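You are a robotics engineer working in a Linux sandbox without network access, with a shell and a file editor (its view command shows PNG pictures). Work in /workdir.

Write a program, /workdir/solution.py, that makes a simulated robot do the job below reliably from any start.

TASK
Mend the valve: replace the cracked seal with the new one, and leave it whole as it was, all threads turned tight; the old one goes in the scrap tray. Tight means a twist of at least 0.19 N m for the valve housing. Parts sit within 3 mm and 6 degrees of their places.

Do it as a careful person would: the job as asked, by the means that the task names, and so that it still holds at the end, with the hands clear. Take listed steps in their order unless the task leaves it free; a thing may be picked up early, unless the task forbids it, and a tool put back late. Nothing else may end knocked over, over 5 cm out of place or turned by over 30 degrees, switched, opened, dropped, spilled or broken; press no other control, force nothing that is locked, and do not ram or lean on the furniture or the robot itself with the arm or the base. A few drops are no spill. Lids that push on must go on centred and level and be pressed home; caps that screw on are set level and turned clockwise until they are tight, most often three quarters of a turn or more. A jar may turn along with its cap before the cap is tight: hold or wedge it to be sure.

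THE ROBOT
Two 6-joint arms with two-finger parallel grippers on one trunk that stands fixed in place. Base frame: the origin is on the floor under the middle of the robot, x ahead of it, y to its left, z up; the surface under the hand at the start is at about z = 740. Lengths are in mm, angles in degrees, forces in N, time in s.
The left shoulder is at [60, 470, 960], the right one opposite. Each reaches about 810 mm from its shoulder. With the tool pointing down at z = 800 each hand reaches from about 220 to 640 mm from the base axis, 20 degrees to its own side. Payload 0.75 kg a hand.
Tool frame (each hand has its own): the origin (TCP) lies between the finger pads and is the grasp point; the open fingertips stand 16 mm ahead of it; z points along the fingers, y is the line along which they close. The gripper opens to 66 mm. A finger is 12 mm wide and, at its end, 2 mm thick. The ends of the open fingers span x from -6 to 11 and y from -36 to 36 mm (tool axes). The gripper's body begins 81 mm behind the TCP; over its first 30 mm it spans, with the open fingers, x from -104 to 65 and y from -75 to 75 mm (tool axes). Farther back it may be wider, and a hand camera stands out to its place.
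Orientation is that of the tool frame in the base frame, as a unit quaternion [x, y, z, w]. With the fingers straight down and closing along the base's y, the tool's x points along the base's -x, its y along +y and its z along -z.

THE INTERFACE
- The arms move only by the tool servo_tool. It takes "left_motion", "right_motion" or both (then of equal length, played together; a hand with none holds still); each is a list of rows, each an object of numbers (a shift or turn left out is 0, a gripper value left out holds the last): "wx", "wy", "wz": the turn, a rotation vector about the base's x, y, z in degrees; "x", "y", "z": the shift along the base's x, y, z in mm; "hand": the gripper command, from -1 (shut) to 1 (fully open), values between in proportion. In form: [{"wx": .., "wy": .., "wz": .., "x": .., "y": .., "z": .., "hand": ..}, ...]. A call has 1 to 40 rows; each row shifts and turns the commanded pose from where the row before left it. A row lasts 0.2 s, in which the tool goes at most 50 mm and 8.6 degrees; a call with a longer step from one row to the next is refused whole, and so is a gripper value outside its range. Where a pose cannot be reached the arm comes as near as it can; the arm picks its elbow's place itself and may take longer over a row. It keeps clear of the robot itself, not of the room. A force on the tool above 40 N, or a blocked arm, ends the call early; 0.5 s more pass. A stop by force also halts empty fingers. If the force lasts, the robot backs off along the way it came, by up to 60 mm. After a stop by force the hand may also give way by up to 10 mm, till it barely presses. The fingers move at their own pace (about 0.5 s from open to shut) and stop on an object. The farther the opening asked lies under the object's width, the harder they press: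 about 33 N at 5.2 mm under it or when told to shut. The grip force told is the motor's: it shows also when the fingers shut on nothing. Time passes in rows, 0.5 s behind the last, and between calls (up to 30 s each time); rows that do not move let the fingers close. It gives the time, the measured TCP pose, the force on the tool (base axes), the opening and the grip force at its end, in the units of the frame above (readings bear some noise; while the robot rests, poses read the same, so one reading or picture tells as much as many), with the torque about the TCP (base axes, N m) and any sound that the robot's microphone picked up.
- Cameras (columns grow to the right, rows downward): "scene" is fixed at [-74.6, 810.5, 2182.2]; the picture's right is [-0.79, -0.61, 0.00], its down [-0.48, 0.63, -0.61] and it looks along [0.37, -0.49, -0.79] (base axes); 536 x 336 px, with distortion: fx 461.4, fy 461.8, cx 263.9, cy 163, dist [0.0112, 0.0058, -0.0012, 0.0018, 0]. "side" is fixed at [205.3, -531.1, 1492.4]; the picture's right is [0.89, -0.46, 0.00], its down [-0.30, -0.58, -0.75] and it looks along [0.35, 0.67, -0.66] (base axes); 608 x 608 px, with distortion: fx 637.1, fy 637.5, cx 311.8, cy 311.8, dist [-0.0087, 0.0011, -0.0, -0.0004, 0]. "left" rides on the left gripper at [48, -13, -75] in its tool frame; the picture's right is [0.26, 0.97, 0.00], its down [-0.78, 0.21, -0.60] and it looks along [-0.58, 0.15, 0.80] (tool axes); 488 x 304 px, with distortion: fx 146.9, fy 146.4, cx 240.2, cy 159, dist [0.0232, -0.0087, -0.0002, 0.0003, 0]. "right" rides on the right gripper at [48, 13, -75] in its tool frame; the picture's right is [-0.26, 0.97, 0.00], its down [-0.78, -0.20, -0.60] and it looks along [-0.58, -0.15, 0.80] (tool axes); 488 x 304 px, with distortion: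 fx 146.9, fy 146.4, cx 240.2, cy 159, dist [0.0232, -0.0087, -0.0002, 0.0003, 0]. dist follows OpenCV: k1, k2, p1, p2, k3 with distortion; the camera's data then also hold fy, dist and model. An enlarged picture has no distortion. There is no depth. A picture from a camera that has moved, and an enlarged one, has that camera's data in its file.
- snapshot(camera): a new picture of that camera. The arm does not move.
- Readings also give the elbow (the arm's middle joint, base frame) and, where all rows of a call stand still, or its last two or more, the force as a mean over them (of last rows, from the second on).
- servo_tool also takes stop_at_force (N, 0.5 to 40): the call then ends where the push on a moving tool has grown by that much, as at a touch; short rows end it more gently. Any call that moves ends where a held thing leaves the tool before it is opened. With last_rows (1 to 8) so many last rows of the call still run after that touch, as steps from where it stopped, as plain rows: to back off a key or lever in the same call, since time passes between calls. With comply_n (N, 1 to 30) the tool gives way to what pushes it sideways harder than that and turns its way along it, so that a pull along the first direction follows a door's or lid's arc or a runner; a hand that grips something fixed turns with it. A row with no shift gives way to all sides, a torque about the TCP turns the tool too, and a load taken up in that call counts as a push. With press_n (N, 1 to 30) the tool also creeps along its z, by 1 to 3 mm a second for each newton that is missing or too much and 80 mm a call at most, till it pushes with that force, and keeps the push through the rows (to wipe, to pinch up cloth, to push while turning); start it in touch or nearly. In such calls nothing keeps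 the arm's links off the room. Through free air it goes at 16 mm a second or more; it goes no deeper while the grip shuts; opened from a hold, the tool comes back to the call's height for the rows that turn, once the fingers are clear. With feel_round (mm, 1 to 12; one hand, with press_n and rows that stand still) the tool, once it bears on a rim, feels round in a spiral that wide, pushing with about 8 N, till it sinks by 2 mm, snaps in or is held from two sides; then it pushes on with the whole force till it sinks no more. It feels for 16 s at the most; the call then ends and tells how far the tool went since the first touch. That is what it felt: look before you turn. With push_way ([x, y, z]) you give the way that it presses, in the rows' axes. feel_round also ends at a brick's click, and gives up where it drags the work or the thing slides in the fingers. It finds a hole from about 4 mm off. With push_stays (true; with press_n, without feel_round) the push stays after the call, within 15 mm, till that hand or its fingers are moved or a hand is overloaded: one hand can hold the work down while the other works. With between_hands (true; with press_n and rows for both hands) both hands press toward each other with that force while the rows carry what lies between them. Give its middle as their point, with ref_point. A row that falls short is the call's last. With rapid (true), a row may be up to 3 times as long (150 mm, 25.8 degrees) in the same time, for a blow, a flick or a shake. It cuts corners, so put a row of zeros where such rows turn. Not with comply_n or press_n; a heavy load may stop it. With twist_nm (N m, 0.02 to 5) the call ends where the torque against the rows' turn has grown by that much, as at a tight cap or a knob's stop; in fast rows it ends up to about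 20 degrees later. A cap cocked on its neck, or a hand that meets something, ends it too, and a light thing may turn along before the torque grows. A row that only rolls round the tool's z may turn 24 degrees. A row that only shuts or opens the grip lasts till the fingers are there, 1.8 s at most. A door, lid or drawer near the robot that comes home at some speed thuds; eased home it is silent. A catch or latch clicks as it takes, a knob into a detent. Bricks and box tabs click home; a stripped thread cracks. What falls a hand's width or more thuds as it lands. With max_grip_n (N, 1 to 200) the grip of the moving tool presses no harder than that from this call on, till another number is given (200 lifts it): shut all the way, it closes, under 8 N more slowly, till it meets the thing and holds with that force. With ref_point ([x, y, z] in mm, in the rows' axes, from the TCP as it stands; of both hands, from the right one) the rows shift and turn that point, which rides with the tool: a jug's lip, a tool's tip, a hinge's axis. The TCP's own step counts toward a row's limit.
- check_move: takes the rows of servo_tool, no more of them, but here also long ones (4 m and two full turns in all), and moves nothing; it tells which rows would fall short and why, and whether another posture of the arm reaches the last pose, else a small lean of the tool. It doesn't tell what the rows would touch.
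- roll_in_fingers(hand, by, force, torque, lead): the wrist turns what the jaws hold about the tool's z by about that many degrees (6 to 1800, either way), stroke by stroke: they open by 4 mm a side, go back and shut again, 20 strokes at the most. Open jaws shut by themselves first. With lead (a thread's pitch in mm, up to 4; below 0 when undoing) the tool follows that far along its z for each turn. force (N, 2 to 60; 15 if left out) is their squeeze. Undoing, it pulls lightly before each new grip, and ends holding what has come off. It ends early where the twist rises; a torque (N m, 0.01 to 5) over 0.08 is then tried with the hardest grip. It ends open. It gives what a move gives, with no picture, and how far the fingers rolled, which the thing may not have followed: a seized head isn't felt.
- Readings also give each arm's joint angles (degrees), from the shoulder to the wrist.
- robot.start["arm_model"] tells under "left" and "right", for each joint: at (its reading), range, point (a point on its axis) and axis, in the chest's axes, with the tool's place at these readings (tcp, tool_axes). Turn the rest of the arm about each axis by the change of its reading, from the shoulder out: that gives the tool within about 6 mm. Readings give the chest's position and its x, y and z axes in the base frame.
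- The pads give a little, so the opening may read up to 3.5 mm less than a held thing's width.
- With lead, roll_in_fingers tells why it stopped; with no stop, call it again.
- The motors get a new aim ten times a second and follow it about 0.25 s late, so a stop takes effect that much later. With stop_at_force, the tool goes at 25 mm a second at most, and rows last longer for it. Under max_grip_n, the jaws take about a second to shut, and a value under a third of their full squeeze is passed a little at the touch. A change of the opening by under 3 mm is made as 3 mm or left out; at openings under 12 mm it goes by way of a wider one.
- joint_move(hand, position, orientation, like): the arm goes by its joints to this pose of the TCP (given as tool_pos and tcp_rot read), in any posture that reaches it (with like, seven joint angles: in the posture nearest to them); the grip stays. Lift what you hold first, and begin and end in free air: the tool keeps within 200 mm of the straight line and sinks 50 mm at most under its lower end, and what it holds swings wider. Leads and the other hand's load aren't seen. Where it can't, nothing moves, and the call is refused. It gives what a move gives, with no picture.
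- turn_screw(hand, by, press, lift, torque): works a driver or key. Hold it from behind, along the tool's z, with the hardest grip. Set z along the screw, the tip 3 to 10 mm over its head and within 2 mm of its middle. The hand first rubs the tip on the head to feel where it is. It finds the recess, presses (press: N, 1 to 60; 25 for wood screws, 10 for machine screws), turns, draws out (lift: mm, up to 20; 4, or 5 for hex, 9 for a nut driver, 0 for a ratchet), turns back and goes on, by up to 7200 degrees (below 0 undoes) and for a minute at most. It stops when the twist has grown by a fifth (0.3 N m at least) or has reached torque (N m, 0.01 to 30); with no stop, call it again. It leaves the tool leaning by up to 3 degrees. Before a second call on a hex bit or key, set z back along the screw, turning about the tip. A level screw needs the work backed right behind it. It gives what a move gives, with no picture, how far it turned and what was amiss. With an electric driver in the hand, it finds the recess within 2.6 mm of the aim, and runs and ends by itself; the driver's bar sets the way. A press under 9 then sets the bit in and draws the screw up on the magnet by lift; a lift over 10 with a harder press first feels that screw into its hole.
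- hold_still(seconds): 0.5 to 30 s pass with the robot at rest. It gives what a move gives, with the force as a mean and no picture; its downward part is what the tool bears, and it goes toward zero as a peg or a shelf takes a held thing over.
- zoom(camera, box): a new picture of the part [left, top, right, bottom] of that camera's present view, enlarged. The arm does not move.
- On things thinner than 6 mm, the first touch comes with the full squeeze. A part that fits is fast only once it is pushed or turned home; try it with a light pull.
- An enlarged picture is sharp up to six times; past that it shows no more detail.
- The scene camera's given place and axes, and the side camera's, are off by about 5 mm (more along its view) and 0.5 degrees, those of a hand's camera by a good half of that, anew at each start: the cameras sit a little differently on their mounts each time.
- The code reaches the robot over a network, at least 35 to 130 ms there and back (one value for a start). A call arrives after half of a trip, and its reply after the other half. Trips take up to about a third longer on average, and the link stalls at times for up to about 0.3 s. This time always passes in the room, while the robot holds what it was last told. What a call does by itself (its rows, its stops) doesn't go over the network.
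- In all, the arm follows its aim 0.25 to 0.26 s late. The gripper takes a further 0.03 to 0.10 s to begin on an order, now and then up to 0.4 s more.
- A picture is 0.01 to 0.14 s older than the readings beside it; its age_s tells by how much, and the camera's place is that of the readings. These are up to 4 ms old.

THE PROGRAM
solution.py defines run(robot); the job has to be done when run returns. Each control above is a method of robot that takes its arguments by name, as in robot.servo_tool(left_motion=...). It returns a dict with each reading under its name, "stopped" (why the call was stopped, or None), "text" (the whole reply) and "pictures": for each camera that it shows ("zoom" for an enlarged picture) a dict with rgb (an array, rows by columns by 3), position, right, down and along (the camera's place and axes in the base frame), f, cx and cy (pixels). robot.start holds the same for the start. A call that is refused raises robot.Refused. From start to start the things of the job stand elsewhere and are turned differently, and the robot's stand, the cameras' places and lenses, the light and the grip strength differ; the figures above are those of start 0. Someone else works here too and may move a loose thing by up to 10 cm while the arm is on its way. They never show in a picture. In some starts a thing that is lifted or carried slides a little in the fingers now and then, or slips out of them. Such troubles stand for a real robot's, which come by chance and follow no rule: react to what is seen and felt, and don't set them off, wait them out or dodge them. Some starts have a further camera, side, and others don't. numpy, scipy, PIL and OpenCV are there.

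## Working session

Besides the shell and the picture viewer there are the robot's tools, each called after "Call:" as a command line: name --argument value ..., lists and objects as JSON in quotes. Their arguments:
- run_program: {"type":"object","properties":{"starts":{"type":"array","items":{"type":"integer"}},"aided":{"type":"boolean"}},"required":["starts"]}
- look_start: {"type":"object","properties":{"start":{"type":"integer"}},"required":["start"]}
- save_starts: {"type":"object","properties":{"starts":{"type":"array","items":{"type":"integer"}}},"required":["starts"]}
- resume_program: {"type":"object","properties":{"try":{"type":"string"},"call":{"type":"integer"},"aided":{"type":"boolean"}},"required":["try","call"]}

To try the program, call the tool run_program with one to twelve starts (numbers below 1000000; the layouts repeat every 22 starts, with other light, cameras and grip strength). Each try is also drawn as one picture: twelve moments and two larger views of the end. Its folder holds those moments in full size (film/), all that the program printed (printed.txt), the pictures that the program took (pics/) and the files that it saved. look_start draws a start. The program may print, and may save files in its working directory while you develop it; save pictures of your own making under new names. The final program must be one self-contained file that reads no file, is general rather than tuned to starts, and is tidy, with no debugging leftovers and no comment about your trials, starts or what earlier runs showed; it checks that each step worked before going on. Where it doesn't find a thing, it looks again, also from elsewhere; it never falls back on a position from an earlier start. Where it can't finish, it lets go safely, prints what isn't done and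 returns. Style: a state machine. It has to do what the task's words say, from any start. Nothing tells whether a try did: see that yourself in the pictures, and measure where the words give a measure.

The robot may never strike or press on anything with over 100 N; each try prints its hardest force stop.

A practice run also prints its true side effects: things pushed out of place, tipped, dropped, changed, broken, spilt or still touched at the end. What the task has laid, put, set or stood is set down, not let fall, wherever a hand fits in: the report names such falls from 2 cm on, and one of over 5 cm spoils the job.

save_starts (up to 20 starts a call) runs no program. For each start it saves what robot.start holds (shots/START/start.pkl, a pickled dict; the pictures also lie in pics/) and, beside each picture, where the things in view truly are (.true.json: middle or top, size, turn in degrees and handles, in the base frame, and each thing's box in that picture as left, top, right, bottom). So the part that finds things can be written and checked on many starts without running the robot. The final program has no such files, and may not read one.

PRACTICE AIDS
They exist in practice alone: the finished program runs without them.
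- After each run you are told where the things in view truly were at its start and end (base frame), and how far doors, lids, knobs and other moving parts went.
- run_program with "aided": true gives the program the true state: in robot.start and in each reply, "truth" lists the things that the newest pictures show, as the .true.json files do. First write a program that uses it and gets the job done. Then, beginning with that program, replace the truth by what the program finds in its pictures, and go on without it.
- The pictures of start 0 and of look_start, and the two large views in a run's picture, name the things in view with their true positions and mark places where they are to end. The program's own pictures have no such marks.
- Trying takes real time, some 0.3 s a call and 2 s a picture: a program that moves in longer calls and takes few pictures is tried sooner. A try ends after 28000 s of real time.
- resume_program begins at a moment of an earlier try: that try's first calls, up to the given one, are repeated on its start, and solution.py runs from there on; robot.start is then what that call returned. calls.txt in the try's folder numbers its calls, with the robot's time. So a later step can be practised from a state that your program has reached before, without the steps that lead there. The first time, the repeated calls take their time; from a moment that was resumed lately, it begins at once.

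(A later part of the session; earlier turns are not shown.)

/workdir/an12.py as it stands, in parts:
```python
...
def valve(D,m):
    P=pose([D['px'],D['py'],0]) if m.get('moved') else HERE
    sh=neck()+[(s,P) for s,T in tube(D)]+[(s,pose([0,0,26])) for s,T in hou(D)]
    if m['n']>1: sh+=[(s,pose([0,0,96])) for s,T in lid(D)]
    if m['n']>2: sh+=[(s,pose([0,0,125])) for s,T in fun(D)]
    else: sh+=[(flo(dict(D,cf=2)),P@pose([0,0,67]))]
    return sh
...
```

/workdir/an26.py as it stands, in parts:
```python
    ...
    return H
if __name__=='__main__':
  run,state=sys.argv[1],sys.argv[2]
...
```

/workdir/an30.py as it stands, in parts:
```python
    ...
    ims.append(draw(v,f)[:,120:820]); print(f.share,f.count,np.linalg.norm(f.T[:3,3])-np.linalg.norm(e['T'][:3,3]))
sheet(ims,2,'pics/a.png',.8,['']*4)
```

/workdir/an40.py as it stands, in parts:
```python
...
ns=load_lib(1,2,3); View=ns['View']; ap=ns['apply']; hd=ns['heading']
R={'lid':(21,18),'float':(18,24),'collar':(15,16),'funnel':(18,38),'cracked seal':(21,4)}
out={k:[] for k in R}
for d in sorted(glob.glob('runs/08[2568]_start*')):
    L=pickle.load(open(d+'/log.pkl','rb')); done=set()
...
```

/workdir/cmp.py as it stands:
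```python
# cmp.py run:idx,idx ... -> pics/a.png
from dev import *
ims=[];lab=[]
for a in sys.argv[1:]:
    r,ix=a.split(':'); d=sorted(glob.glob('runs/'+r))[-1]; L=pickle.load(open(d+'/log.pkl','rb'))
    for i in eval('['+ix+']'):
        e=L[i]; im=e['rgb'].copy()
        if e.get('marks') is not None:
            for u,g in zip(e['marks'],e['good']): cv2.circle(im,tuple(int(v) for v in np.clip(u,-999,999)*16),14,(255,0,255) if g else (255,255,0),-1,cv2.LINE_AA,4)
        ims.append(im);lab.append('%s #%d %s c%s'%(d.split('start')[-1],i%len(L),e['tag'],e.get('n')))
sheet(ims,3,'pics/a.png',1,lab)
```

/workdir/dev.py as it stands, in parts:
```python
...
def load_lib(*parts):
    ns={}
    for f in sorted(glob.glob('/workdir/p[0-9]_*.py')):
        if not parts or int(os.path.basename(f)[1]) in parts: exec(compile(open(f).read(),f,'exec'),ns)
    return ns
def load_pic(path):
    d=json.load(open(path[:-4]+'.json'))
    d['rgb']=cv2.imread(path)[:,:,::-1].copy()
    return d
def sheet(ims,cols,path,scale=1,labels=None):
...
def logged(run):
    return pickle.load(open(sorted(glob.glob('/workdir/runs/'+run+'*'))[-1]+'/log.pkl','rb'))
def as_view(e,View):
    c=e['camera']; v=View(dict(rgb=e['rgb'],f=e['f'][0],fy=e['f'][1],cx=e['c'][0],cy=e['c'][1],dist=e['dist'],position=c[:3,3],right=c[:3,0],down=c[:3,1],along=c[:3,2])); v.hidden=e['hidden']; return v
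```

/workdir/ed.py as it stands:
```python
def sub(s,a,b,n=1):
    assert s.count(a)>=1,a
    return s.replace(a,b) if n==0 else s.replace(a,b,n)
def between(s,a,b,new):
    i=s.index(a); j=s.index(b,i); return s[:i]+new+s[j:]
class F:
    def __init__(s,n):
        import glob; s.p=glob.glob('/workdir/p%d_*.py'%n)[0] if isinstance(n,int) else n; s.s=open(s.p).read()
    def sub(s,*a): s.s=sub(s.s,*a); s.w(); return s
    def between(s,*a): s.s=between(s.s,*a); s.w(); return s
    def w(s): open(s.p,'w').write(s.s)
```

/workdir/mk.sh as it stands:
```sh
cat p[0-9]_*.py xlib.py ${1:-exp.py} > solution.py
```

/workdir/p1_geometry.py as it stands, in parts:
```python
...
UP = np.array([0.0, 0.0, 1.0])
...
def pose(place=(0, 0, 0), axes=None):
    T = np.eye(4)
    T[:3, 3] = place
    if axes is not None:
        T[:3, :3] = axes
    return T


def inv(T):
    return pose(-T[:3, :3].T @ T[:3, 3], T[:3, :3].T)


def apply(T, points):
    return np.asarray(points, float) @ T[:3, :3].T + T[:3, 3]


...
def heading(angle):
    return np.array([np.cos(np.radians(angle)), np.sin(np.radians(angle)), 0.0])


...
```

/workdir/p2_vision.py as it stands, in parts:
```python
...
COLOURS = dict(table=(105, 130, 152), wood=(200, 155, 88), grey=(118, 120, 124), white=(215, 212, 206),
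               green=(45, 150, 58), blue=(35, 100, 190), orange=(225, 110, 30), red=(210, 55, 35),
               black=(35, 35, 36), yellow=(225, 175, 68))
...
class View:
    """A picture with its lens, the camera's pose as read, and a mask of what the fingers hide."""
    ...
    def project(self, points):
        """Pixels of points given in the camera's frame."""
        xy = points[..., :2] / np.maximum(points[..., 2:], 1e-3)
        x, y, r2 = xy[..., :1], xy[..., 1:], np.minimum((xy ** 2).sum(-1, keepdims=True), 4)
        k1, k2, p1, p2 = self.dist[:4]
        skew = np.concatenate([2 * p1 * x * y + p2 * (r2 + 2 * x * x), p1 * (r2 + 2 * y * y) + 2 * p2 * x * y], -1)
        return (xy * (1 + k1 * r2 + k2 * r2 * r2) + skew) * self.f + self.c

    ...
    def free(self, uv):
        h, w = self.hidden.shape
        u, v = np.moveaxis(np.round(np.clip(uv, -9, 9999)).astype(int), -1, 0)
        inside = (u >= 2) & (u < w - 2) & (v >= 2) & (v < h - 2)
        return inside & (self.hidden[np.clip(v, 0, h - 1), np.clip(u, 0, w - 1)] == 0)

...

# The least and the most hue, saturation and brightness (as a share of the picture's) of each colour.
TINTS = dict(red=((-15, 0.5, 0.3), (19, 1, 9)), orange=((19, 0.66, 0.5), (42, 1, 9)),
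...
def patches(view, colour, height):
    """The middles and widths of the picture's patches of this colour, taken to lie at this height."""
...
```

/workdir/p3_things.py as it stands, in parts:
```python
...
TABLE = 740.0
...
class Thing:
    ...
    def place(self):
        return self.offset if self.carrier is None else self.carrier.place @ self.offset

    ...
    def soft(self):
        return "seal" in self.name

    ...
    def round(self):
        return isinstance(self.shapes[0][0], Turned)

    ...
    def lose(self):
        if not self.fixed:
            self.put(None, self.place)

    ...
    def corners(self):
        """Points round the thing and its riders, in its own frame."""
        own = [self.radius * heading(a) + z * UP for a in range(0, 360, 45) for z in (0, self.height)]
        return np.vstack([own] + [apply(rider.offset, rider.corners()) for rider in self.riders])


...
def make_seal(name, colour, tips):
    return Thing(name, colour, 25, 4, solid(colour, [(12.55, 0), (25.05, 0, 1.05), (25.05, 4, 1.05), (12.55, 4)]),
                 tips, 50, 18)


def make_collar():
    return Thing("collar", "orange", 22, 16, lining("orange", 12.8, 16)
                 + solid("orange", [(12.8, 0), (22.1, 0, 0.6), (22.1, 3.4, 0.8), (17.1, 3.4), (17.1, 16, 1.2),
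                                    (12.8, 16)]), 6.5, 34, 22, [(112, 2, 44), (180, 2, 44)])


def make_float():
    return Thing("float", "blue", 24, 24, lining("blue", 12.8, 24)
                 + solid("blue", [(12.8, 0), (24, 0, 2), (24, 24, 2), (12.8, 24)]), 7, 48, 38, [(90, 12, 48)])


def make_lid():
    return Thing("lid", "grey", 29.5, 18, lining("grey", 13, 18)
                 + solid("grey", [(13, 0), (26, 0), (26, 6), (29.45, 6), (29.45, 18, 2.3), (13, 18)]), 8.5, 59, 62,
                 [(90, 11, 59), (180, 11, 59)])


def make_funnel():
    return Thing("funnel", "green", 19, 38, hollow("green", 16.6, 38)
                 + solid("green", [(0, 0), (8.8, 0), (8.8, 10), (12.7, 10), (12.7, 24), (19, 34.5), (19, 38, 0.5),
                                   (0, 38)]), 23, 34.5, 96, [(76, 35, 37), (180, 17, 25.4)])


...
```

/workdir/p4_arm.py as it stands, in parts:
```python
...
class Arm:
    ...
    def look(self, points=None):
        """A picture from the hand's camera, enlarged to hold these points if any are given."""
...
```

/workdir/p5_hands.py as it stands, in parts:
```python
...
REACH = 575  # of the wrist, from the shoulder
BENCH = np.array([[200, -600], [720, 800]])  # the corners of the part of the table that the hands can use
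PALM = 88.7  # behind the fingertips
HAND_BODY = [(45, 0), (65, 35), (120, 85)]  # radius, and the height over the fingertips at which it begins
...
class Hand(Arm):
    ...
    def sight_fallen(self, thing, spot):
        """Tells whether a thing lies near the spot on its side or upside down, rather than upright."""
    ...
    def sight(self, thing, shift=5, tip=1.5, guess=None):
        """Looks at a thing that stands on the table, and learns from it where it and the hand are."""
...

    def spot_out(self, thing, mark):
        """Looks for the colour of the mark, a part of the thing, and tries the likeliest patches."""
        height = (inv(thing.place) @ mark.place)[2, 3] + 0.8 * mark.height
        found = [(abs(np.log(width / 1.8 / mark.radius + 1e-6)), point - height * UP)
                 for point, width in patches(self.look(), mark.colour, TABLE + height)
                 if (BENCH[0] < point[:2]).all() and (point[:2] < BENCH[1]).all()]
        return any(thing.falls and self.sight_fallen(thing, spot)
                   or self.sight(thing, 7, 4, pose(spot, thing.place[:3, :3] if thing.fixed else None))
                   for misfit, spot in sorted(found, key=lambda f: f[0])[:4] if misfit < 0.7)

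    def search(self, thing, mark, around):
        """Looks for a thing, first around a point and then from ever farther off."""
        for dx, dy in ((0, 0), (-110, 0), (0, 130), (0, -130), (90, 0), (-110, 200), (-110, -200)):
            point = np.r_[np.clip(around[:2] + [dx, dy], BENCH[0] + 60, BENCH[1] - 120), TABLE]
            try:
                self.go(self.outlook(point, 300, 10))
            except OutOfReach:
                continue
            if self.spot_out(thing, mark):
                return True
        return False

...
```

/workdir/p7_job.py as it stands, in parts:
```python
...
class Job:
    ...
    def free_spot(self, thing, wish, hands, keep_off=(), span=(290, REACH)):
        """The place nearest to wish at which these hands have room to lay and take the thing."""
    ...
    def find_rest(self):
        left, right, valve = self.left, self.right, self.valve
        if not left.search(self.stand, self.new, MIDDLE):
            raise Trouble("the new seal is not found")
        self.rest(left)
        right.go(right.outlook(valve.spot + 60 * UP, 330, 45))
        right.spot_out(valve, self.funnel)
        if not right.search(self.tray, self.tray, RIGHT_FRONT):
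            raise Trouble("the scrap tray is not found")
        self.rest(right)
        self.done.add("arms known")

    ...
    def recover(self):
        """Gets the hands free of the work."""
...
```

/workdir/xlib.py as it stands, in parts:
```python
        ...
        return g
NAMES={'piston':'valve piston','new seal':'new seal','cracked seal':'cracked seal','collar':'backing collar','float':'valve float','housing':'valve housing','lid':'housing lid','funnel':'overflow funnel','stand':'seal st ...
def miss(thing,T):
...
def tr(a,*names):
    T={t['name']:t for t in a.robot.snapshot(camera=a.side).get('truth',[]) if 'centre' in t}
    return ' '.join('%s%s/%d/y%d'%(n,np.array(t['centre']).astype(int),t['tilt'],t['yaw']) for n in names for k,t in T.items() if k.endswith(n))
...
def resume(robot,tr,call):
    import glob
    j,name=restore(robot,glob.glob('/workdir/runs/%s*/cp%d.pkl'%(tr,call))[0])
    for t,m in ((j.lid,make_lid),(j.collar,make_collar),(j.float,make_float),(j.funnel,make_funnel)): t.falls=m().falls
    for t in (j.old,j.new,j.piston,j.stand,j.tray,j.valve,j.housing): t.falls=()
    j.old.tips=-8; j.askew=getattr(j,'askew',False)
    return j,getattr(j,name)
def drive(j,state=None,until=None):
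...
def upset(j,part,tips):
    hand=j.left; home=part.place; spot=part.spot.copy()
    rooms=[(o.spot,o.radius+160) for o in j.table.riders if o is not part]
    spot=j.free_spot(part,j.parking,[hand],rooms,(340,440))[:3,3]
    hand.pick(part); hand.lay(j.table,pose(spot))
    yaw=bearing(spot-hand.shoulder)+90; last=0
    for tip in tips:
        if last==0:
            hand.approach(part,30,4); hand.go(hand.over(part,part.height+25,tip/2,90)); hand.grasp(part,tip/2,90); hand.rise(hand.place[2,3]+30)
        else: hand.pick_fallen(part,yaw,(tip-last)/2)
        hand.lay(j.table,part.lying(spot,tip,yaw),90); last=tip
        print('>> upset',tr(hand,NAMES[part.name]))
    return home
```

```bash
cd /workdir && cat > an41.py <<'E'
from dev import *
ns=load_lib(1,2,3,4,5); globals().update({k:v for k,v in ns.items() if not k.startswith('__')})
parts={t.name:t for t in (make_lid(),make_float(),make_collar(),make_funnel(),make_seal('cracked seal','black',0))}
V=[]
for d in sorted(glob.glob('runs/094_start*')):
    for e in pickle.load(open(d+'/log.pkl','rb')):
        if e['tag']=='search': V.append((d[-2:],as_view(e,View),e['where']))
def score(patches,names=parts):
    for n in names:
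        t=parts[n]; res=[]
        for s,v,w in V:
            p=w[n][:3,3]; uv=v.project(apply(inv(v.camera),p+t.corners()))
            if not v.free(uv).all(): continue
            h=0.8*t.height
            f=[(abs(np.log(width/1.8/t.radius+1e-6)),pt) for pt,width in patches(v,t.colour,TABLE+h) if (BENCH[0]<pt[:2]).all() and (pt[:2]<BENCH[1]).all()]
            f=[x for x in sorted(f,key=lambda x:x[0]) if x[0]<0.7]
            e=[np.linalg.norm((pt-p)[:2]) for m,pt in f]
            k=int(np.argmin(e)) if e and min(e)<25 else -1
            res.append((s,k,e[k] if k>=0 else 99,len(f)))
        print(n,len(res),'missed',[r[0] for r in res if r[1]<0],'not first',sum(r[1]>0 for r in res),'err',np.percentile([r[2] for r in res if r[1]>=0],[50,90,100]),'cands',np.mean([r[3] for r in res]))
if __name__=='__main__':
    score(patches)
    sheet([v.rgb for s,v,w in V[::5]][:12],3,'pics/a.png',1,[s for s,v,w in V[::5]])
E
python3 an41.py
```

```text
lid 32 missed ['83', '84', '84', '84', '85'] not first 2 err [2.23 4.89 7.28] cands 2.125
float 28 missed [] not first 0 err [2.12 4.01 4.51] cands 1.0
collar 27 missed [] not first 0 err [3.55 7.27 9.09] cands 1.1851851851851851
funnel 30 missed [] not first 0 err [2.84 4.15 5.56] cands 1.1666666666666667
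cracked seal 17 missed [] not first 7 err [ 2.26  8.55 13.39] cands 4.705882352941177
```

View /workdir/pics/a.png

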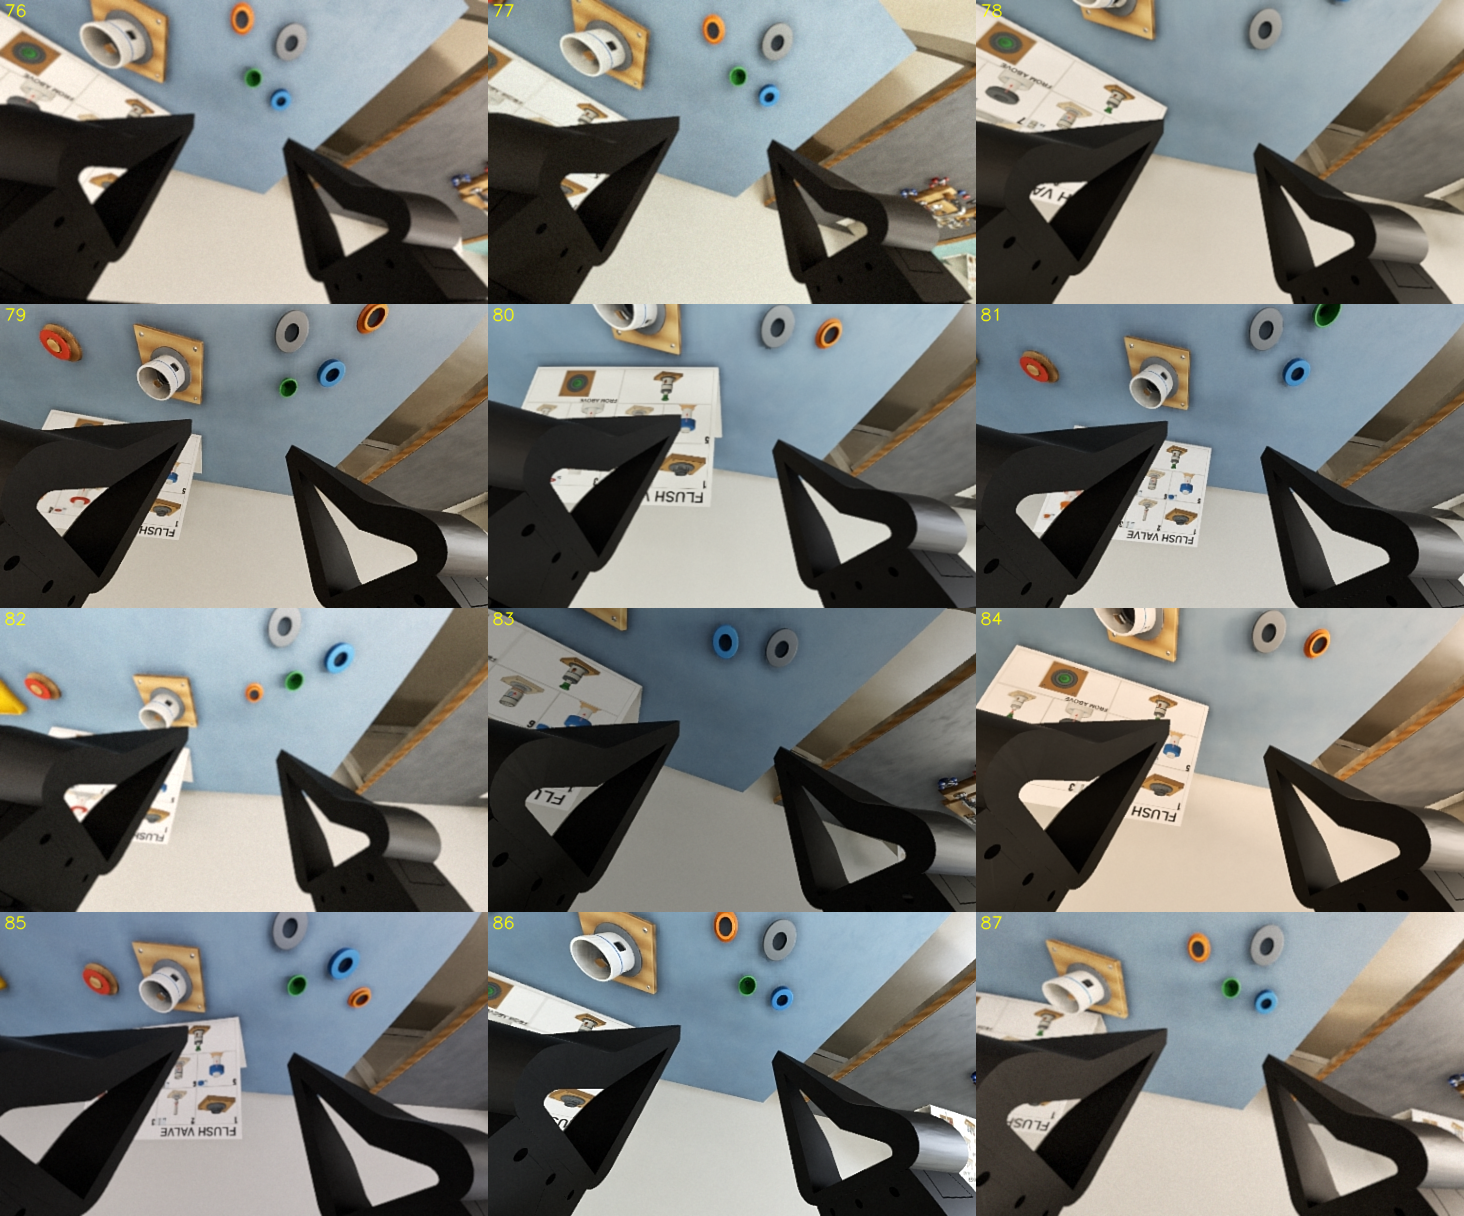

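```bash
cd /workdir && cat > an42.py <<'E'
from an41 import *
def bench_of(view,height):
    eye=view.camera[:3,3]
    rays=view.rays(np.indices(view.hidden.shape,float)[::-1].transpose(1,2,0))@view.camera[:3,:3].T
    points=(eye+rays*(height-eye[2])/np.minimum(rays[...,2:],-1e-3))[...,:2]
    return points,(view.hidden==0)&((BENCH[0]<points)&(points<BENCH[1])).all(-1)
R={'lid':(21,18),'float':(18,24),'collar':(15,16),'funnel':(18,38),'cracked seal':(21,4),'stand':(20,24),'valve':(28,102)}
S={k:[] for k in list(R)+['table']}; ims=[]
for s,v,w in V:
    pts,b=bench_of(v,TABLE); tab=np.median(v.soft[b],0)
    im=(v.soft/tab*np.array([105,130,152])/152).astype(np.float32); ims.append((np.clip(im*152,0,255)*(0.4+0.6*b[...,None])).astype(np.uint8))
    hsv=cv2.cvtColor(im,cv2.COLOR_RGB2HSV); hsv[...,0]=(hsv[...,0]+60)%360-60
    for n,(r,z) in R.items():
        uv=v.project(apply(inv(v.camera),w[n][:3,3]+np.array([r*heading(a)+z*UP for a in range(0,360,10)])))
        if v.free(uv).all(): u=uv.round().astype(int); S[n].append(np.median(hsv[u[:,1],u[:,0]],0))
    k=b&(pts[...,0]>280)&(pts[...,0]<600)&(np.abs(hsv[...,0]-208)<25)&(hsv[...,1]<0.5)
    S['table'].append(np.percentile(hsv[k],3,axis=0)); S['table'].append(np.percentile(hsv[k],97,axis=0))
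for n,x in S.items(): print(n,len(x),np.percentile(x,[0,10,50,90,100],axis=0).T.ravel())
sheet(ims[::5][:12],3,'pics/a.png',1)
E
python3 an42.py
```

```text
lid 36 [202.13 203.05 206.53 209.06 212.02   0.12   0.12   0.16   0.19   0.2    0.75   0.77   0.85   0.94   0.97]
float 28 [204.96 205.58 207.38 208.76 208.92   0.55   0.62   0.66   0.7    0.74   1.07   1.15   1.21   1.3    1.33]
collar 29 [25.3  26.42 32.43 40.14 42.66  0.44  0.47  0.59  0.69  0.7   0.82  0.86  0.98  1.12  1.36]
funnel 30 [133.92 141.1  152.87 160.99 166.05   0.35   0.37   0.42   0.5    0.51   0.68   0.74   0.82   0.87   0.97]
cracked seal 17 [ 49.32  60.75 119.91 157.84 172.     0.04   0.05   0.06   0.09   0.13   0.39   0.41   0.48   0.55   0.57]
stand 20 [ 7.22  7.7   8.77  9.87 10.41  0.64  0.69  0.75  0.8   0.81  0.86  0.88  1.    1.07  1.08]
valve 19 [191.38 195.49 204.49 208.08 208.53   0.04   0.07   0.12   0.16   0.2    1.08   1.13   1.24   1.37   1.4 ]
table 120 [192.65 202.8  208.04 210.94 212.67   0.04   0.12   0.31   0.37   0.4    0.55   0.66   1.01   1.23   1.37]
```

```bash
cd /workdir && cp p2_vision.py old/p2_before_balance.py && python3 - <<'E'
from ed import *
f=F(2); i=f.s.index('# The least and the most hue')
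f.s=f.s[:i]+'''# The least and the most hue, saturation and brightness of each colour, with the table's set to what it should be.
TINTS = dict(red=((-20, 0.5, 0.3), (19, 1, 9)), orange=((19, 0.5, 0.5), (55, 1, 9)),
             yellow=((30, 0.5, 0.4), (68, 1, 9)), green=((95, 0.25, 0.2), (178, 1, 9)),
             blue=((195, 0.5, 0.5), (230, 1, 9)), black=((-60, 0, 0), (300, 0.3, 0.62)),
             grey=((150, 0, 0.55), (270, 0.235, 1.15)), white=((-60, 0, 1.05), (300, 0.22, 9)))
BENCH = np.array([[200, -600], [720, 800]])  # the corners of the part of the table that the hands can use


def patches(view, colour, height):
    """The middles and widths of the patches of this colour over the bench, taken to lie at this height."""
    eye = view.camera[:3, 3]
    rays = view.rays(np.indices(view.hidden.shape, float)[::-1].transpose(1, 2, 0)) @ view.camera[:3, :3].T
    points = (eye + rays * (height - eye[2]) / np.minimum(rays[..., 2:], -1e-3))[..., :2].astype(np.float32)
    bench = (view.hidden == 0) & ((BENCH[0] < points) & (points < BENCH[1])).all(-1)
    bluish = bench & (view.soft[..., 2] > 1.05 * view.soft[..., 0])
    if not bluish.any():
        return
    balance = np.divide(COLOURS["table"], max(COLOURS["table"])) / (np.median(view.soft[bluish], 0) + 1e-3)
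    hsv = cv2.cvtColor(view.soft * balance.astype(np.float32), cv2.COLOR_RGB2HSV)
    hsv[..., 0] = (hsv[..., 0] + 60) % 360 - 60
    mask = cv2.inRange(hsv, *TINTS[colour]) * bench
    mask = cv2.morphologyEx(cv2.morphologyEx(mask, cv2.MORPH_CLOSE, np.ones((3, 3))), cv2.MORPH_OPEN, np.ones((2, 2)))
    for border in cv2.findContours(mask, cv2.RETR_EXTERNAL, cv2.CHAIN_APPROX_NONE)[0]:
        if len(border) >= 16:
            middle, sides, _ = cv2.minAreaRect(points[border[:, 0, 1], border[:, 0, 0]])
            yield np.r_[middle, height], np.sqrt(np.prod(sides))
'''; f.w()
F(5).sub('''BENCH = np.array([[200, -600], [720, 800]])  # the corners of the part of the table that the hands can use
''','').sub('''TABLE + height)
                 if (BENCH[0] < point[:2]).all() and (point[:2] < BENCH[1]).all()]''','''TABLE + height)]''')
E
python3 an41.py; cat > an43.py <<'E'
from an41 import *
import io,re
old={}; exec(open('p1_geometry.py').read(),old); exec(open('old/p2_before_balance.py').read(),old)
maskL=V[0][1].hidden
D=[]
class Any:
    def __init__(s,*a,**k): pass
for d in sorted(glob.glob('runs/08[2568]_start*')+glob.glob('runs/094_start*')):
    L=pickle.load(open(d+'/log.pkl','rb')); w={}
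    for e in L:
        n=e['tag'][2:-5]
        if n in('valve','stand','scrap tray') and n not in w and float(e['tag'][-4:])>0.5 and 'T' in e: w[n]=((e['camera']@e['T'])[:3,3],e['n'],e['tag'][0],e['guess'][:3,3])
    pics=sorted(glob.glob(d+'/pics/*_left.png')+glob.glob(d+'/pics/*_right.png'))
    for n,(p,call,side,guess) in w.items():
        c=[x for x in pics if int(os.path.basename(x)[:3])<call and ('_'+side) in os.path.basename(x)]
        if not c: continue
        v=View(load_pic(c[-1])); v.hidden=maskL if side=='l' else maskL[:,::-1].copy()
        D.append((d[5:],n,v,p))
def ev(patches):
  for n,col,h,r in (('valve','green',125+30.4,19),('stand','red',23.2,25),('scrap tray','yellow',20,78)):
    res=[]
    for d,m,v,p in D:
        if m!=n: continue
        f=[(abs(np.log(width/1.8/r+1e-6)),pt,width/1.8/r) for pt,width in patches(v,col,TABLE+h) if (BENCH[0]<pt[:2]).all() and (pt[:2]<BENCH[1]).all()]
        f=[x for x in sorted(f,key=lambda x:x[0]) if x[0]<0.7]
        e=[np.linalg.norm((x[1]-p)[:2]) for x in f]
        k=int(np.argmin(e)) if e and min(e)<70 else -1
        res.append((d,k,f[k][1][:2] if k>=0 else np.zeros(2),len(f),f[k][2] if k>=0 else 1))
    print(n,len(res),'missed',[r[0] for r in res if r[1]<0],'not first',sum(r[1]>0 for r in res),'size',np.percentile([r[4] for r in res],[0,10,50,90,100]),'cands',np.mean([r[3] for r in res])); yield np.array([r[2] for r in res])
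for a,b in zip(ev(old['patches']),ev(patches)): print('   diff',np.percentile(np.linalg.norm(a-b,axis=1),[50,90,95,100]))
E
python3 an43.py
```

```text
lid 32 missed [] not first 7 err [2.15 4.68 5.19] cands 2.875
float 28 missed [] not first 0 err [1.68 3.34 4.03] cands 1.0
collar 27 missed [] not first 3 err [2.5  5.12 6.53] cands 2.1481481481481484
funnel 30 missed [] not first 0 err [3.29 5.25 5.46] cands 1.1666666666666667
cracked seal 17 missed [] not first 6 err [ 1.85  4.69 12.34] cands 5.176470588235294
valve 60 missed ['082_start20', '082_start33', '082_start7', '085_start42', '086_start52', '086_start55', '086_start56', '086_start63', '088_start74', '094_start76', '094_start77', '094_start79', '094_start83', '094_start84', '094_start86'] not first 0 size [0.51 0.95 1.09 1.25 1.35] cands 0.75
valve 60 missed ['082_start20', '082_start33', '082_start7', '085_start42', '086_start52', '086_start55', '086_start56', '086_start63', '088_start74', '094_start76', '094_start77', '094_start79', '094_start83', '094_start84', '094_start86'] not first 0 size [0.54 1.   1.18 1.32 1.41] cands 0.75
   diff [0.62 2.29 2.89 4.4 ]
stand 60 missed [] not first 0 size [0.58 1.   1.1  1.18 1.29] cands 1.0
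stand 60 missed [] not first 0 size [0.58 0.98 1.09 1.16 1.27] cands 1.0
   diff [0.68 1.41 1.47 1.61]
scrap tray 60 missed ['082_start21', '085_start41', '085_start42', '085_start43', '085_start44', '085_start46', '086_start58', '086_start60', '088_start64', '088_start65', '094_start79', '094_start80', '094_start85', '094_start86', '094_start87'] not first 0 size [0.51 0.6  0.82 1.   1.  ] cands 0.75
scrap tray 60 missed ['082_start21', '085_start41', '085_start42', '085_start43', '085_start44', '085_start46', '086_start58', '086_start60', '088_start64', '088_start65', '094_start79', '094_start80', '094_start85', '094_start86', '094_start87'] not first 0 size [0.51 0.6  0.82 1.   1.  ] cands 0.75
   diff [ 0.17  4.63  7.23 22.99]
```

```bash
cd /workdir && python3 - <<'E'
from ed import *
F(5).between('    def spot_out(','    def search(','''    def spot_out(self, thing, mark, near):
        """Looks for the colour of the mark, a part of the thing, and tries the likeliest patches."""
        height = (inv(thing.place) @ mark.place)[2, 3] + 0.8 * mark.height
        found = [(abs(np.log(width / 1.8 / mark.radius + 1e-6)), point - height * UP)
                 for point, width in patches(self.look(), mark.colour, TABLE + height)]
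        found.sort(key=lambda patch: patch[0] + np.linalg.norm((patch[1] - near)[:2]) / 300)
        spots = [spot for misfit, spot in found if misfit < 0.7 and not any(
            np.linalg.norm((spot - other.spot)[:2]) < 0.7 * other.radius for other in self.table.riders if other is not thing)]
        return any(thing.falls and self.sight_fallen(thing, spot)
                   or self.sight(thing, 7, 4, pose(spot, thing.place[:3, :3] if thing.fixed else None)) for spot in spots[:4])

''').sub('self.spot_out(thing, mark):','self.spot_out(thing, mark, around):')
F(7).sub('right.spot_out(valve, self.funnel)','right.spot_out(valve, self.funnel, valve.spot)')
E
cat >> an43.py <<'E'
ims=[];lab=[]
for d,n,v,p in D:
    if (n,d) in [('valve','094_start76'),('valve','094_start83'),('valve','082_start7')]+[('scrap tray',x) for x in ('094_start79','094_start80','094_start85','088_start64','085_start41','094_start76')]:
        im=v.rgb.copy()
        for pt,w in patches(v,'green' if n=='valve' else 'yellow',TABLE+(155 if n=='valve' else 20)):
            u=v.project(apply(inv(v.camera),[pt]))[0]; cv2.putText(im,'%d'%w,tuple(u.astype(int)),0,0.5,(255,0,255),1)
        u=v.project(apply(inv(v.camera),[p]))[0]; cv2.circle(im,tuple(u.astype(int)),3,(0,255,255),-1)
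        ims.append(im); lab.append(d+n)
sheet(ims,3,'pics/a.png',1,lab)
E
python3 an43.py >/dev/null
```

```text
(no output)
```

View /workdir/pics/a.png

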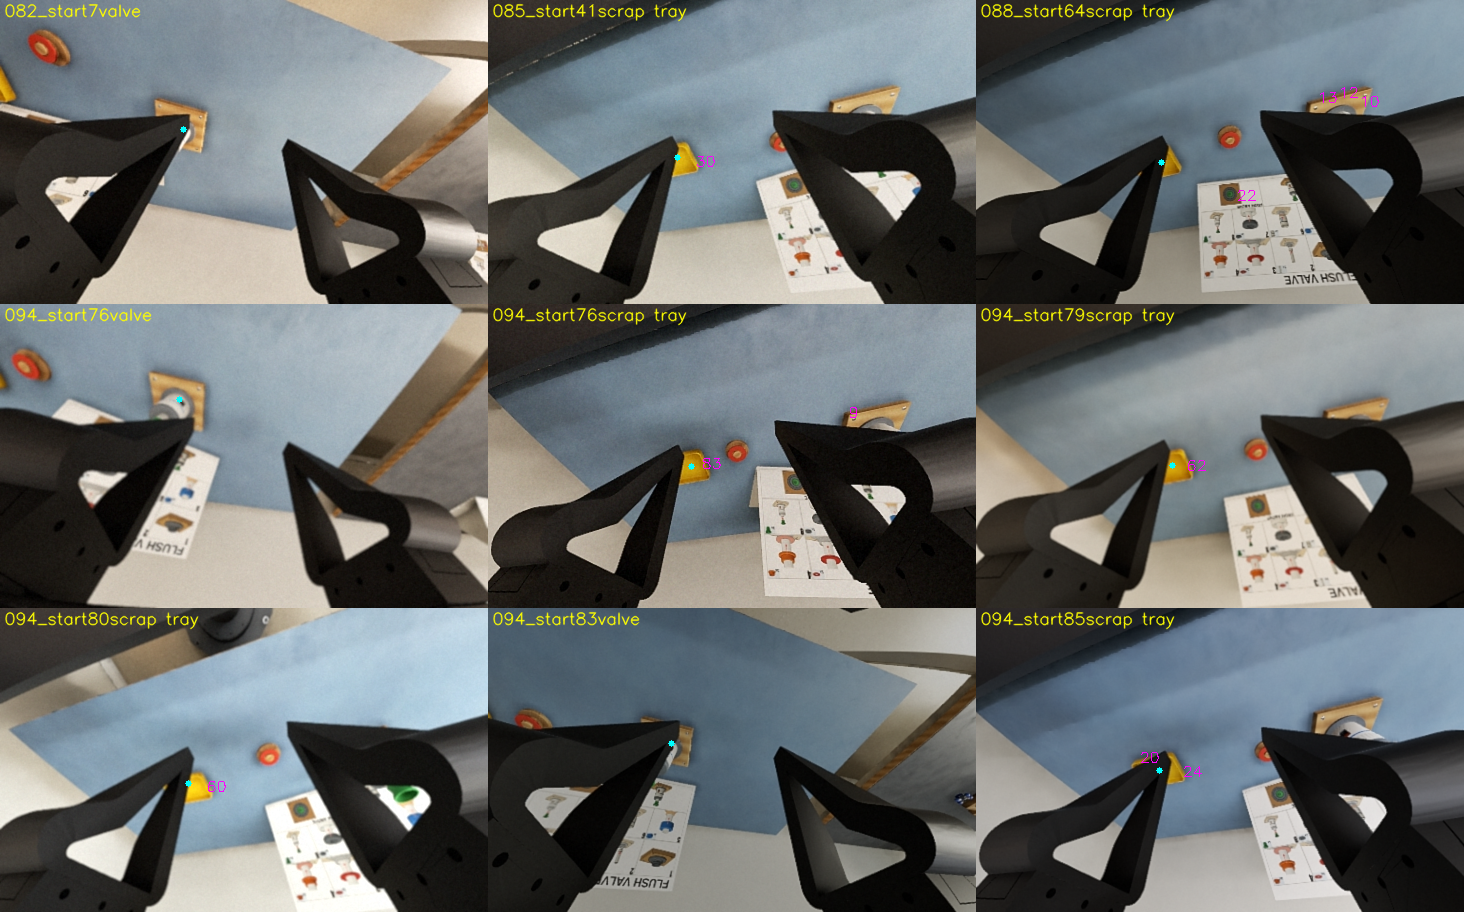

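```bash
cd /workdir && grep -n "861.8" runs/093_start67/calls.txt; ls runs/093_start67/cp* | head; cat > exp.py <<'E'
def test(robot):
    j,s=resume(robot,'093_start67',357); DEV['most']=3
    drive(j,None,'start_seal'); print('>> after',tr(j.left,'lid'))
    for part,tips in ((j.collar,(90,)),(j.funnel,(90,180))):
        try: home=upset(j,part,tips)
        except Trouble as e: print('>>',e); j.recover(); continue
        part.lose()
        drive(j,None,'start_seal'); print('>> after',tr(j.left,NAMES[part.name]))
E
python3 - <<'E'
from ed import *
F('xlib.py').sub("""    spot=j.free_spot(part,j.parking,[hand],rooms,(340,440))[:3,3]
""","""    spot=j.free_spot(part,j.parking,[hand],rooms,(340,440))[:3,3]; print('>> spot',spot)
""")
E
sh mk.sh
```

```text
356:356 861.8 s servo_tool
runs/093_start67/cp261.pkl
runs/093_start67/cp264.pkl
runs/093_start67/cp301.pkl
runs/093_start67/cp305.pkl
runs/093_start67/cp357.pkl
runs/093_start67/cp376.pkl
runs/093_start67/cp379.pkl
runs/093_start67/cp396.pkl
runs/093_start67/cp399.pkl
runs/093_start67/cp416.pkl
```

Call:
resume_program --try "093_start67" --call 357 --aided true

```text
start 67: the program ran to its end; ended at 1286 s after 170 calls; force stops 0; side effects: none; picture: runs/095_start67/film.png
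truly, at the start (base frame, mm): valve piston middle [520.0, 310.0, 822.0], turned -90.0 degrees; new seal middle [532.0, 38.0, 762.0], turned -80.0 degrees; backing collar middle [520.0, 310.0, 799.0], turned -90.0 degrees; valve housing middle [520.0, 310.0, 804.0], turned -90.0 degrees; housing lid middle [520.0, 310.0, 845.0], turned -90.0 degrees; overflow funnel middle [520.0, 310.0, 884.0], turned -90.0 degrees; cracked seal middle [520.0, 310.0, 789.0], turned -90.0 degrees; scrap top [520.0, -180.0, 744.0], turned -90.0 degrees; scrap tray middle [520.0, -180.0, 752.0], turned -90.0 degrees
truly, at the end (base frame, mm): valve piston middle [493.0, 702.0, 793.0], turned -47.0 degrees; new seal middle [532.0, 38.0, 762.0], turned -80.0 degrees; backing collar middle [337.0, 223.0, 748.0], turned 83.0 degrees; valve float middle [327.0, 422.0, 752.0], turned -78.0 degrees; valve housing middle [520.0, 310.0, 804.0], turned -90.0 degrees; housing lid middle [303.0, 701.0, 749.0], turned 143.0 degrees; overflow funnel middle [425.0, 573.0, 759.0], turned -56.0 degrees; cracked seal middle [333.0, 1.0, 742.0], turned -164.0 degrees; scrap top [520.0, -180.0, 744.0], turned -90.0 degrees; scrap tray middle [520.0, -180.0, 752.0], turned -90.0 degrees; seal stand middle [532.0, 38.0, 753.0], turned -80.0 degrees
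>> after lid[303 701 749]/180/y143
>> spot [300. 190. 740.]
>> upset backing collar[322 232 748]/180/y110
TROUBLE stand_up call 424 the left hand stopped: out of reach ['lay', 'go', 'straight']
TROUBLE stand_up call 456 the left hand stopped: out of reach ['lay', 'go', 'straight']
TROUBLE stand_up call 465 the collar does not lie as it should ['pick_fallen', 'measure']
TROUBLE stand_up call 499 the left hand stopped: out of reach ['lay', 'go', 'straight']
== give_up
END OutOfReach('the left hand stopped: out of reach')
```

```bash
cd /workdir && head -70 runs/095_start67/full.txt | cut -c1-190; python3 cmp.py '095_start67:0,1,2,3,4,5,6,7,8,9,10,11'
```

```text
== find_lost call 357 t 861.8
   #0 fallen lid False 79 0 0 0 0 0 0 0 0 0 0 0 0 73 err [ 9.1  1.  -3. ] tilt 3.7/180
   #1 l lid 0.77 n118 [  1.   -0.5 -20.2 161.   74.4] err [ 8.9  0.5 -2.2] tilt 3.9/180
== start_seal call 361 t 869.1
>> after lid[303 701 749]/180/y143
>> spot [300. 190. 740.]
   #2 l collar 0.79 n191 [-0.5 -1.2 -0.7  0.5  0.3] err [ 0.6 -3.3 -0.7] tilt 0.6/0
   #3 l collar 0.80 n249 [-0.4 -0.  -0.1  0.2  0.2] err [ 0.3 -3.5 -0.1] tilt 0.3/0
   close collar at [-0.2  0.1  6.3] -> [-0.4 -0.   6.4] w 32.8 F [ 2.1 -1.1 -2.3] [ 2.3 -2.2 -0.5]
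   #4 l collar 0.74 n241 [-0.4  0.  -0.   0.   0.1] err [ 0.2 -3.3  0.4] tilt 0.1/0
   #5 l collar 0.77 n230 [ 0.1 -0.2 -0.1  0.2  0.2] err [-0.3 -3.5 -0.1] tilt 0.3/0
   close collar at [2.1 1.4 7. ] -> [2.1 1.  7.7] w 32.5 F [ 0.2  1.9 -1. ] [-0.3  4.1  1.1]
   #6 l collar 0.62 n250 [-0.3 -1.  -0.3  0.4 -0.5] err [ 1.2 -1.8 -0.1] tilt 89.0/90
>> upset backing collar[322 232 748]/180/y110
== find_lost call 393 t 954.3
   #7 fallen collar True 74 61 61 86 84 84 84 83 84 84 86 73 63 85 err [ 5.2 -4.  -2.7] tilt 166.4/180
== stand_up call 396 t 961.3
   #8 l collar 0.78 n259 [-2.3  0.8  3.5 -0.1 13.6] err [ 1.  -3.2  0.6] tilt 179.2/180
   #9 l collar 0.77 n264 [ 0.1  0.1 -0.3  0.3 -0.3] err [ 1.1 -3.1  0.3] tilt 178.9/180
   close collar at [ 0.8  0.5 -8. ] -> [ 0.4  0.5 -7.8] w 42.8 F [ 2.1 -0.3 -0.9] [-1.6  1.2  0.2]
   #10 l collar 0.69 n224 [ 0.8 -0.2  0.3  0.9 -0.3] err [ 0.  -3.2  0.8] tilt 178.9/179
   #11 l collar 0.81 n270 [-2.  -1.   0.2 -0.3  0.2] err [ 0.8 -1.2  0.2] tilt 179.7/180
   #12 l collar 0.81 n323 [-0.4  0.2 -0.2 -0.   0. ] err [ 0.4 -1.  -0. ] tilt 179.6/180
   close collar at [-3.  -2.8 -5.5] -> [-3.1 -2.7 -5.4] w 42.2 F [-0.7  0.2 -1.4] [-1.1  0.4  0.2]
   ! call 424 servo_tool   REACH
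TROUBLE stand_up call 424 the left hand stopped: out of reach ['lay', 'go', 'straight']
== recover call 424 t 1029.7
== find_lost call 427 t 1034.9
   #13 fallen collar True 72 62 63 75 88 85 86 86 87 86 88 84 63 85 err [ 1.6 -4.1  0.7] tilt 179.0/180
== stand_up call 430 t 1041.5
   #14 l collar 0.78 n265 [-2.   0.7 -0.3  0.9 -1.3] err [-0.2 -3.3  0.4] tilt 179.1/180
   #15 l collar 0.78 n274 [ 0.   0.1 -0.1  0.2  0.1] err [-0.2 -3.2  0.3] tilt 179.0/180
   close collar at [ 0.5  0.1 -8.5] -> [ 0.6  0.  -8.4] w 41.6 F [ 1.8 -0.6 -2.6] [ 2.1 -1.5  0.5]
   #16 l collar 0.69 n225 [ 0.9 -0.6  0.   0.7 -0.5] err [ 0.1 -3.   0.4] tilt 179.1/179
   #17 l collar 0.81 n275 [ 1.7  4.1  0.1 -0.2  0.2] err [-0.1 -1.1  0.1] tilt 179.7/180
   #18 l collar 0.79 n309 [-0.2 -0.1 -0.2 -0.1 -0.1] err [-0.3 -1.2 -0.1] tilt 179.7/180
   close collar at [-4.  -3.4 -5.9] -> [-3.7 -3.4 -5.7] w 41.6 F [ 1.4 -1.2 -1.8] [ 0.9 -0.6  0.4]
   ! call 456 servo_tool   REACH
TROUBLE stand_up call 456 the left hand stopped: out of reach ['lay', 'go', 'straight']
== recover call 456 t 1107.0
== find_lost call 459 t 1111.8
   #19 fallen collar True 77 65 90 79 81 85 83 85 84 86 95 67 64 85 err [  4.3 -10.    1. ] tilt 98.9/180
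== stand_up call 462 t 1118.2
   #20 l collar 0.37 n121 [-2.6  0.5  4.9 21.7  3.8] err [ 1.5 -8.5  3. ] tilt 120.9/180
   #21 l collar 0.37 n126 [-3.3  0.6  5.1 20.9  0.8] err [ 3.3 -7.6  3.5] tilt 118.6/180
TROUBLE stand_up call 465 the collar does not lie as it should ['pick_fallen', 'measure']
== recover call 465 t 1133.1
== find_lost call 468 t 1141.1
   #22 fallen collar True 77 83 80 83 83 83 81 83 84 84 85 83 82 83 err [ 3.7 -5.4 -1.6] tilt 168.0/180
== stand_up call 471 t 1144.9
   #23 l collar 0.77 n261 [-1.7  0.8  2.2  8.8  8.8] err [ 0.7 -3.4  0.5] tilt 179.1/180
   #24 l collar 0.78 n266 [-0.3 -0.3 -0.1  0.1 -0. ] err [ 0.4 -3.7  0.3] tilt 179.0/180
   close collar at [-0.9  0.  -8.9] -> [-0.4  0.1 -8.8] w 42.0 F [-1.3 -0.1 -1.9] [-2.1  1.   0.3]
   #25 l collar 0.69 n222 [ 1.3  0.2  0.   0.8 -0.6] err [-0.5 -3.5  0.5] tilt 179.1/179
   #26 l collar 0.82 n270 [-0.5 -1.7  0.  -0.3  0.2] err [ 0.4 -1.   0. ] tilt 179.6/180
   #27 l collar 0.81 n325 [ 0.1  0.  -0.3 -0.  -0.1] err [ 0.5 -1.  -0.3] tilt 179.7/180
   close collar at [-3.  -3.3 -5.5] -> [-3.  -3.3 -5.4] w 42.0 F [ 3.8 -2.  -1.7] [-3.1  0.8 -0.8]
   ! call 499 servo_tool   REACH
TROUBLE stand_up call 499 the left hand stopped: out of reach ['lay', 'go', 'straight']
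== give_up
   #28 l piston 0.81 n162 [-0.1 -0.6  1.1  0.2 -0.9] err [-0.3 -3.6  0.2] tilt 0.8/0
   close piston at [-2.   0.  89.2] -> [-2.  -0.2 89. ] w 22.3 F [ 0.4 -0.1 -2.9] [ 1.2 -1.8  0.3]
   #29 l piston 0.66 n112 [-0.6 -1.3  0.9 -0.1  0.3] err [ 8.1 -2.4  1.7] tilt 0.0/1
   #30 l piston 0.81 n156 [ 0.4  0.9  1.4  0.6 -0.3] err [ 8.2 -1.4  1.4] tilt 0.7/0
not done: seal home, lid home, funnel home, housing tight, old seal scrapped
Traceback (most recent call last):
  File "solution.py", line 1882, in run
    try: test(robot)
         ~~~~^^^^^^^
  File "solution.py", line 1966, in test
```

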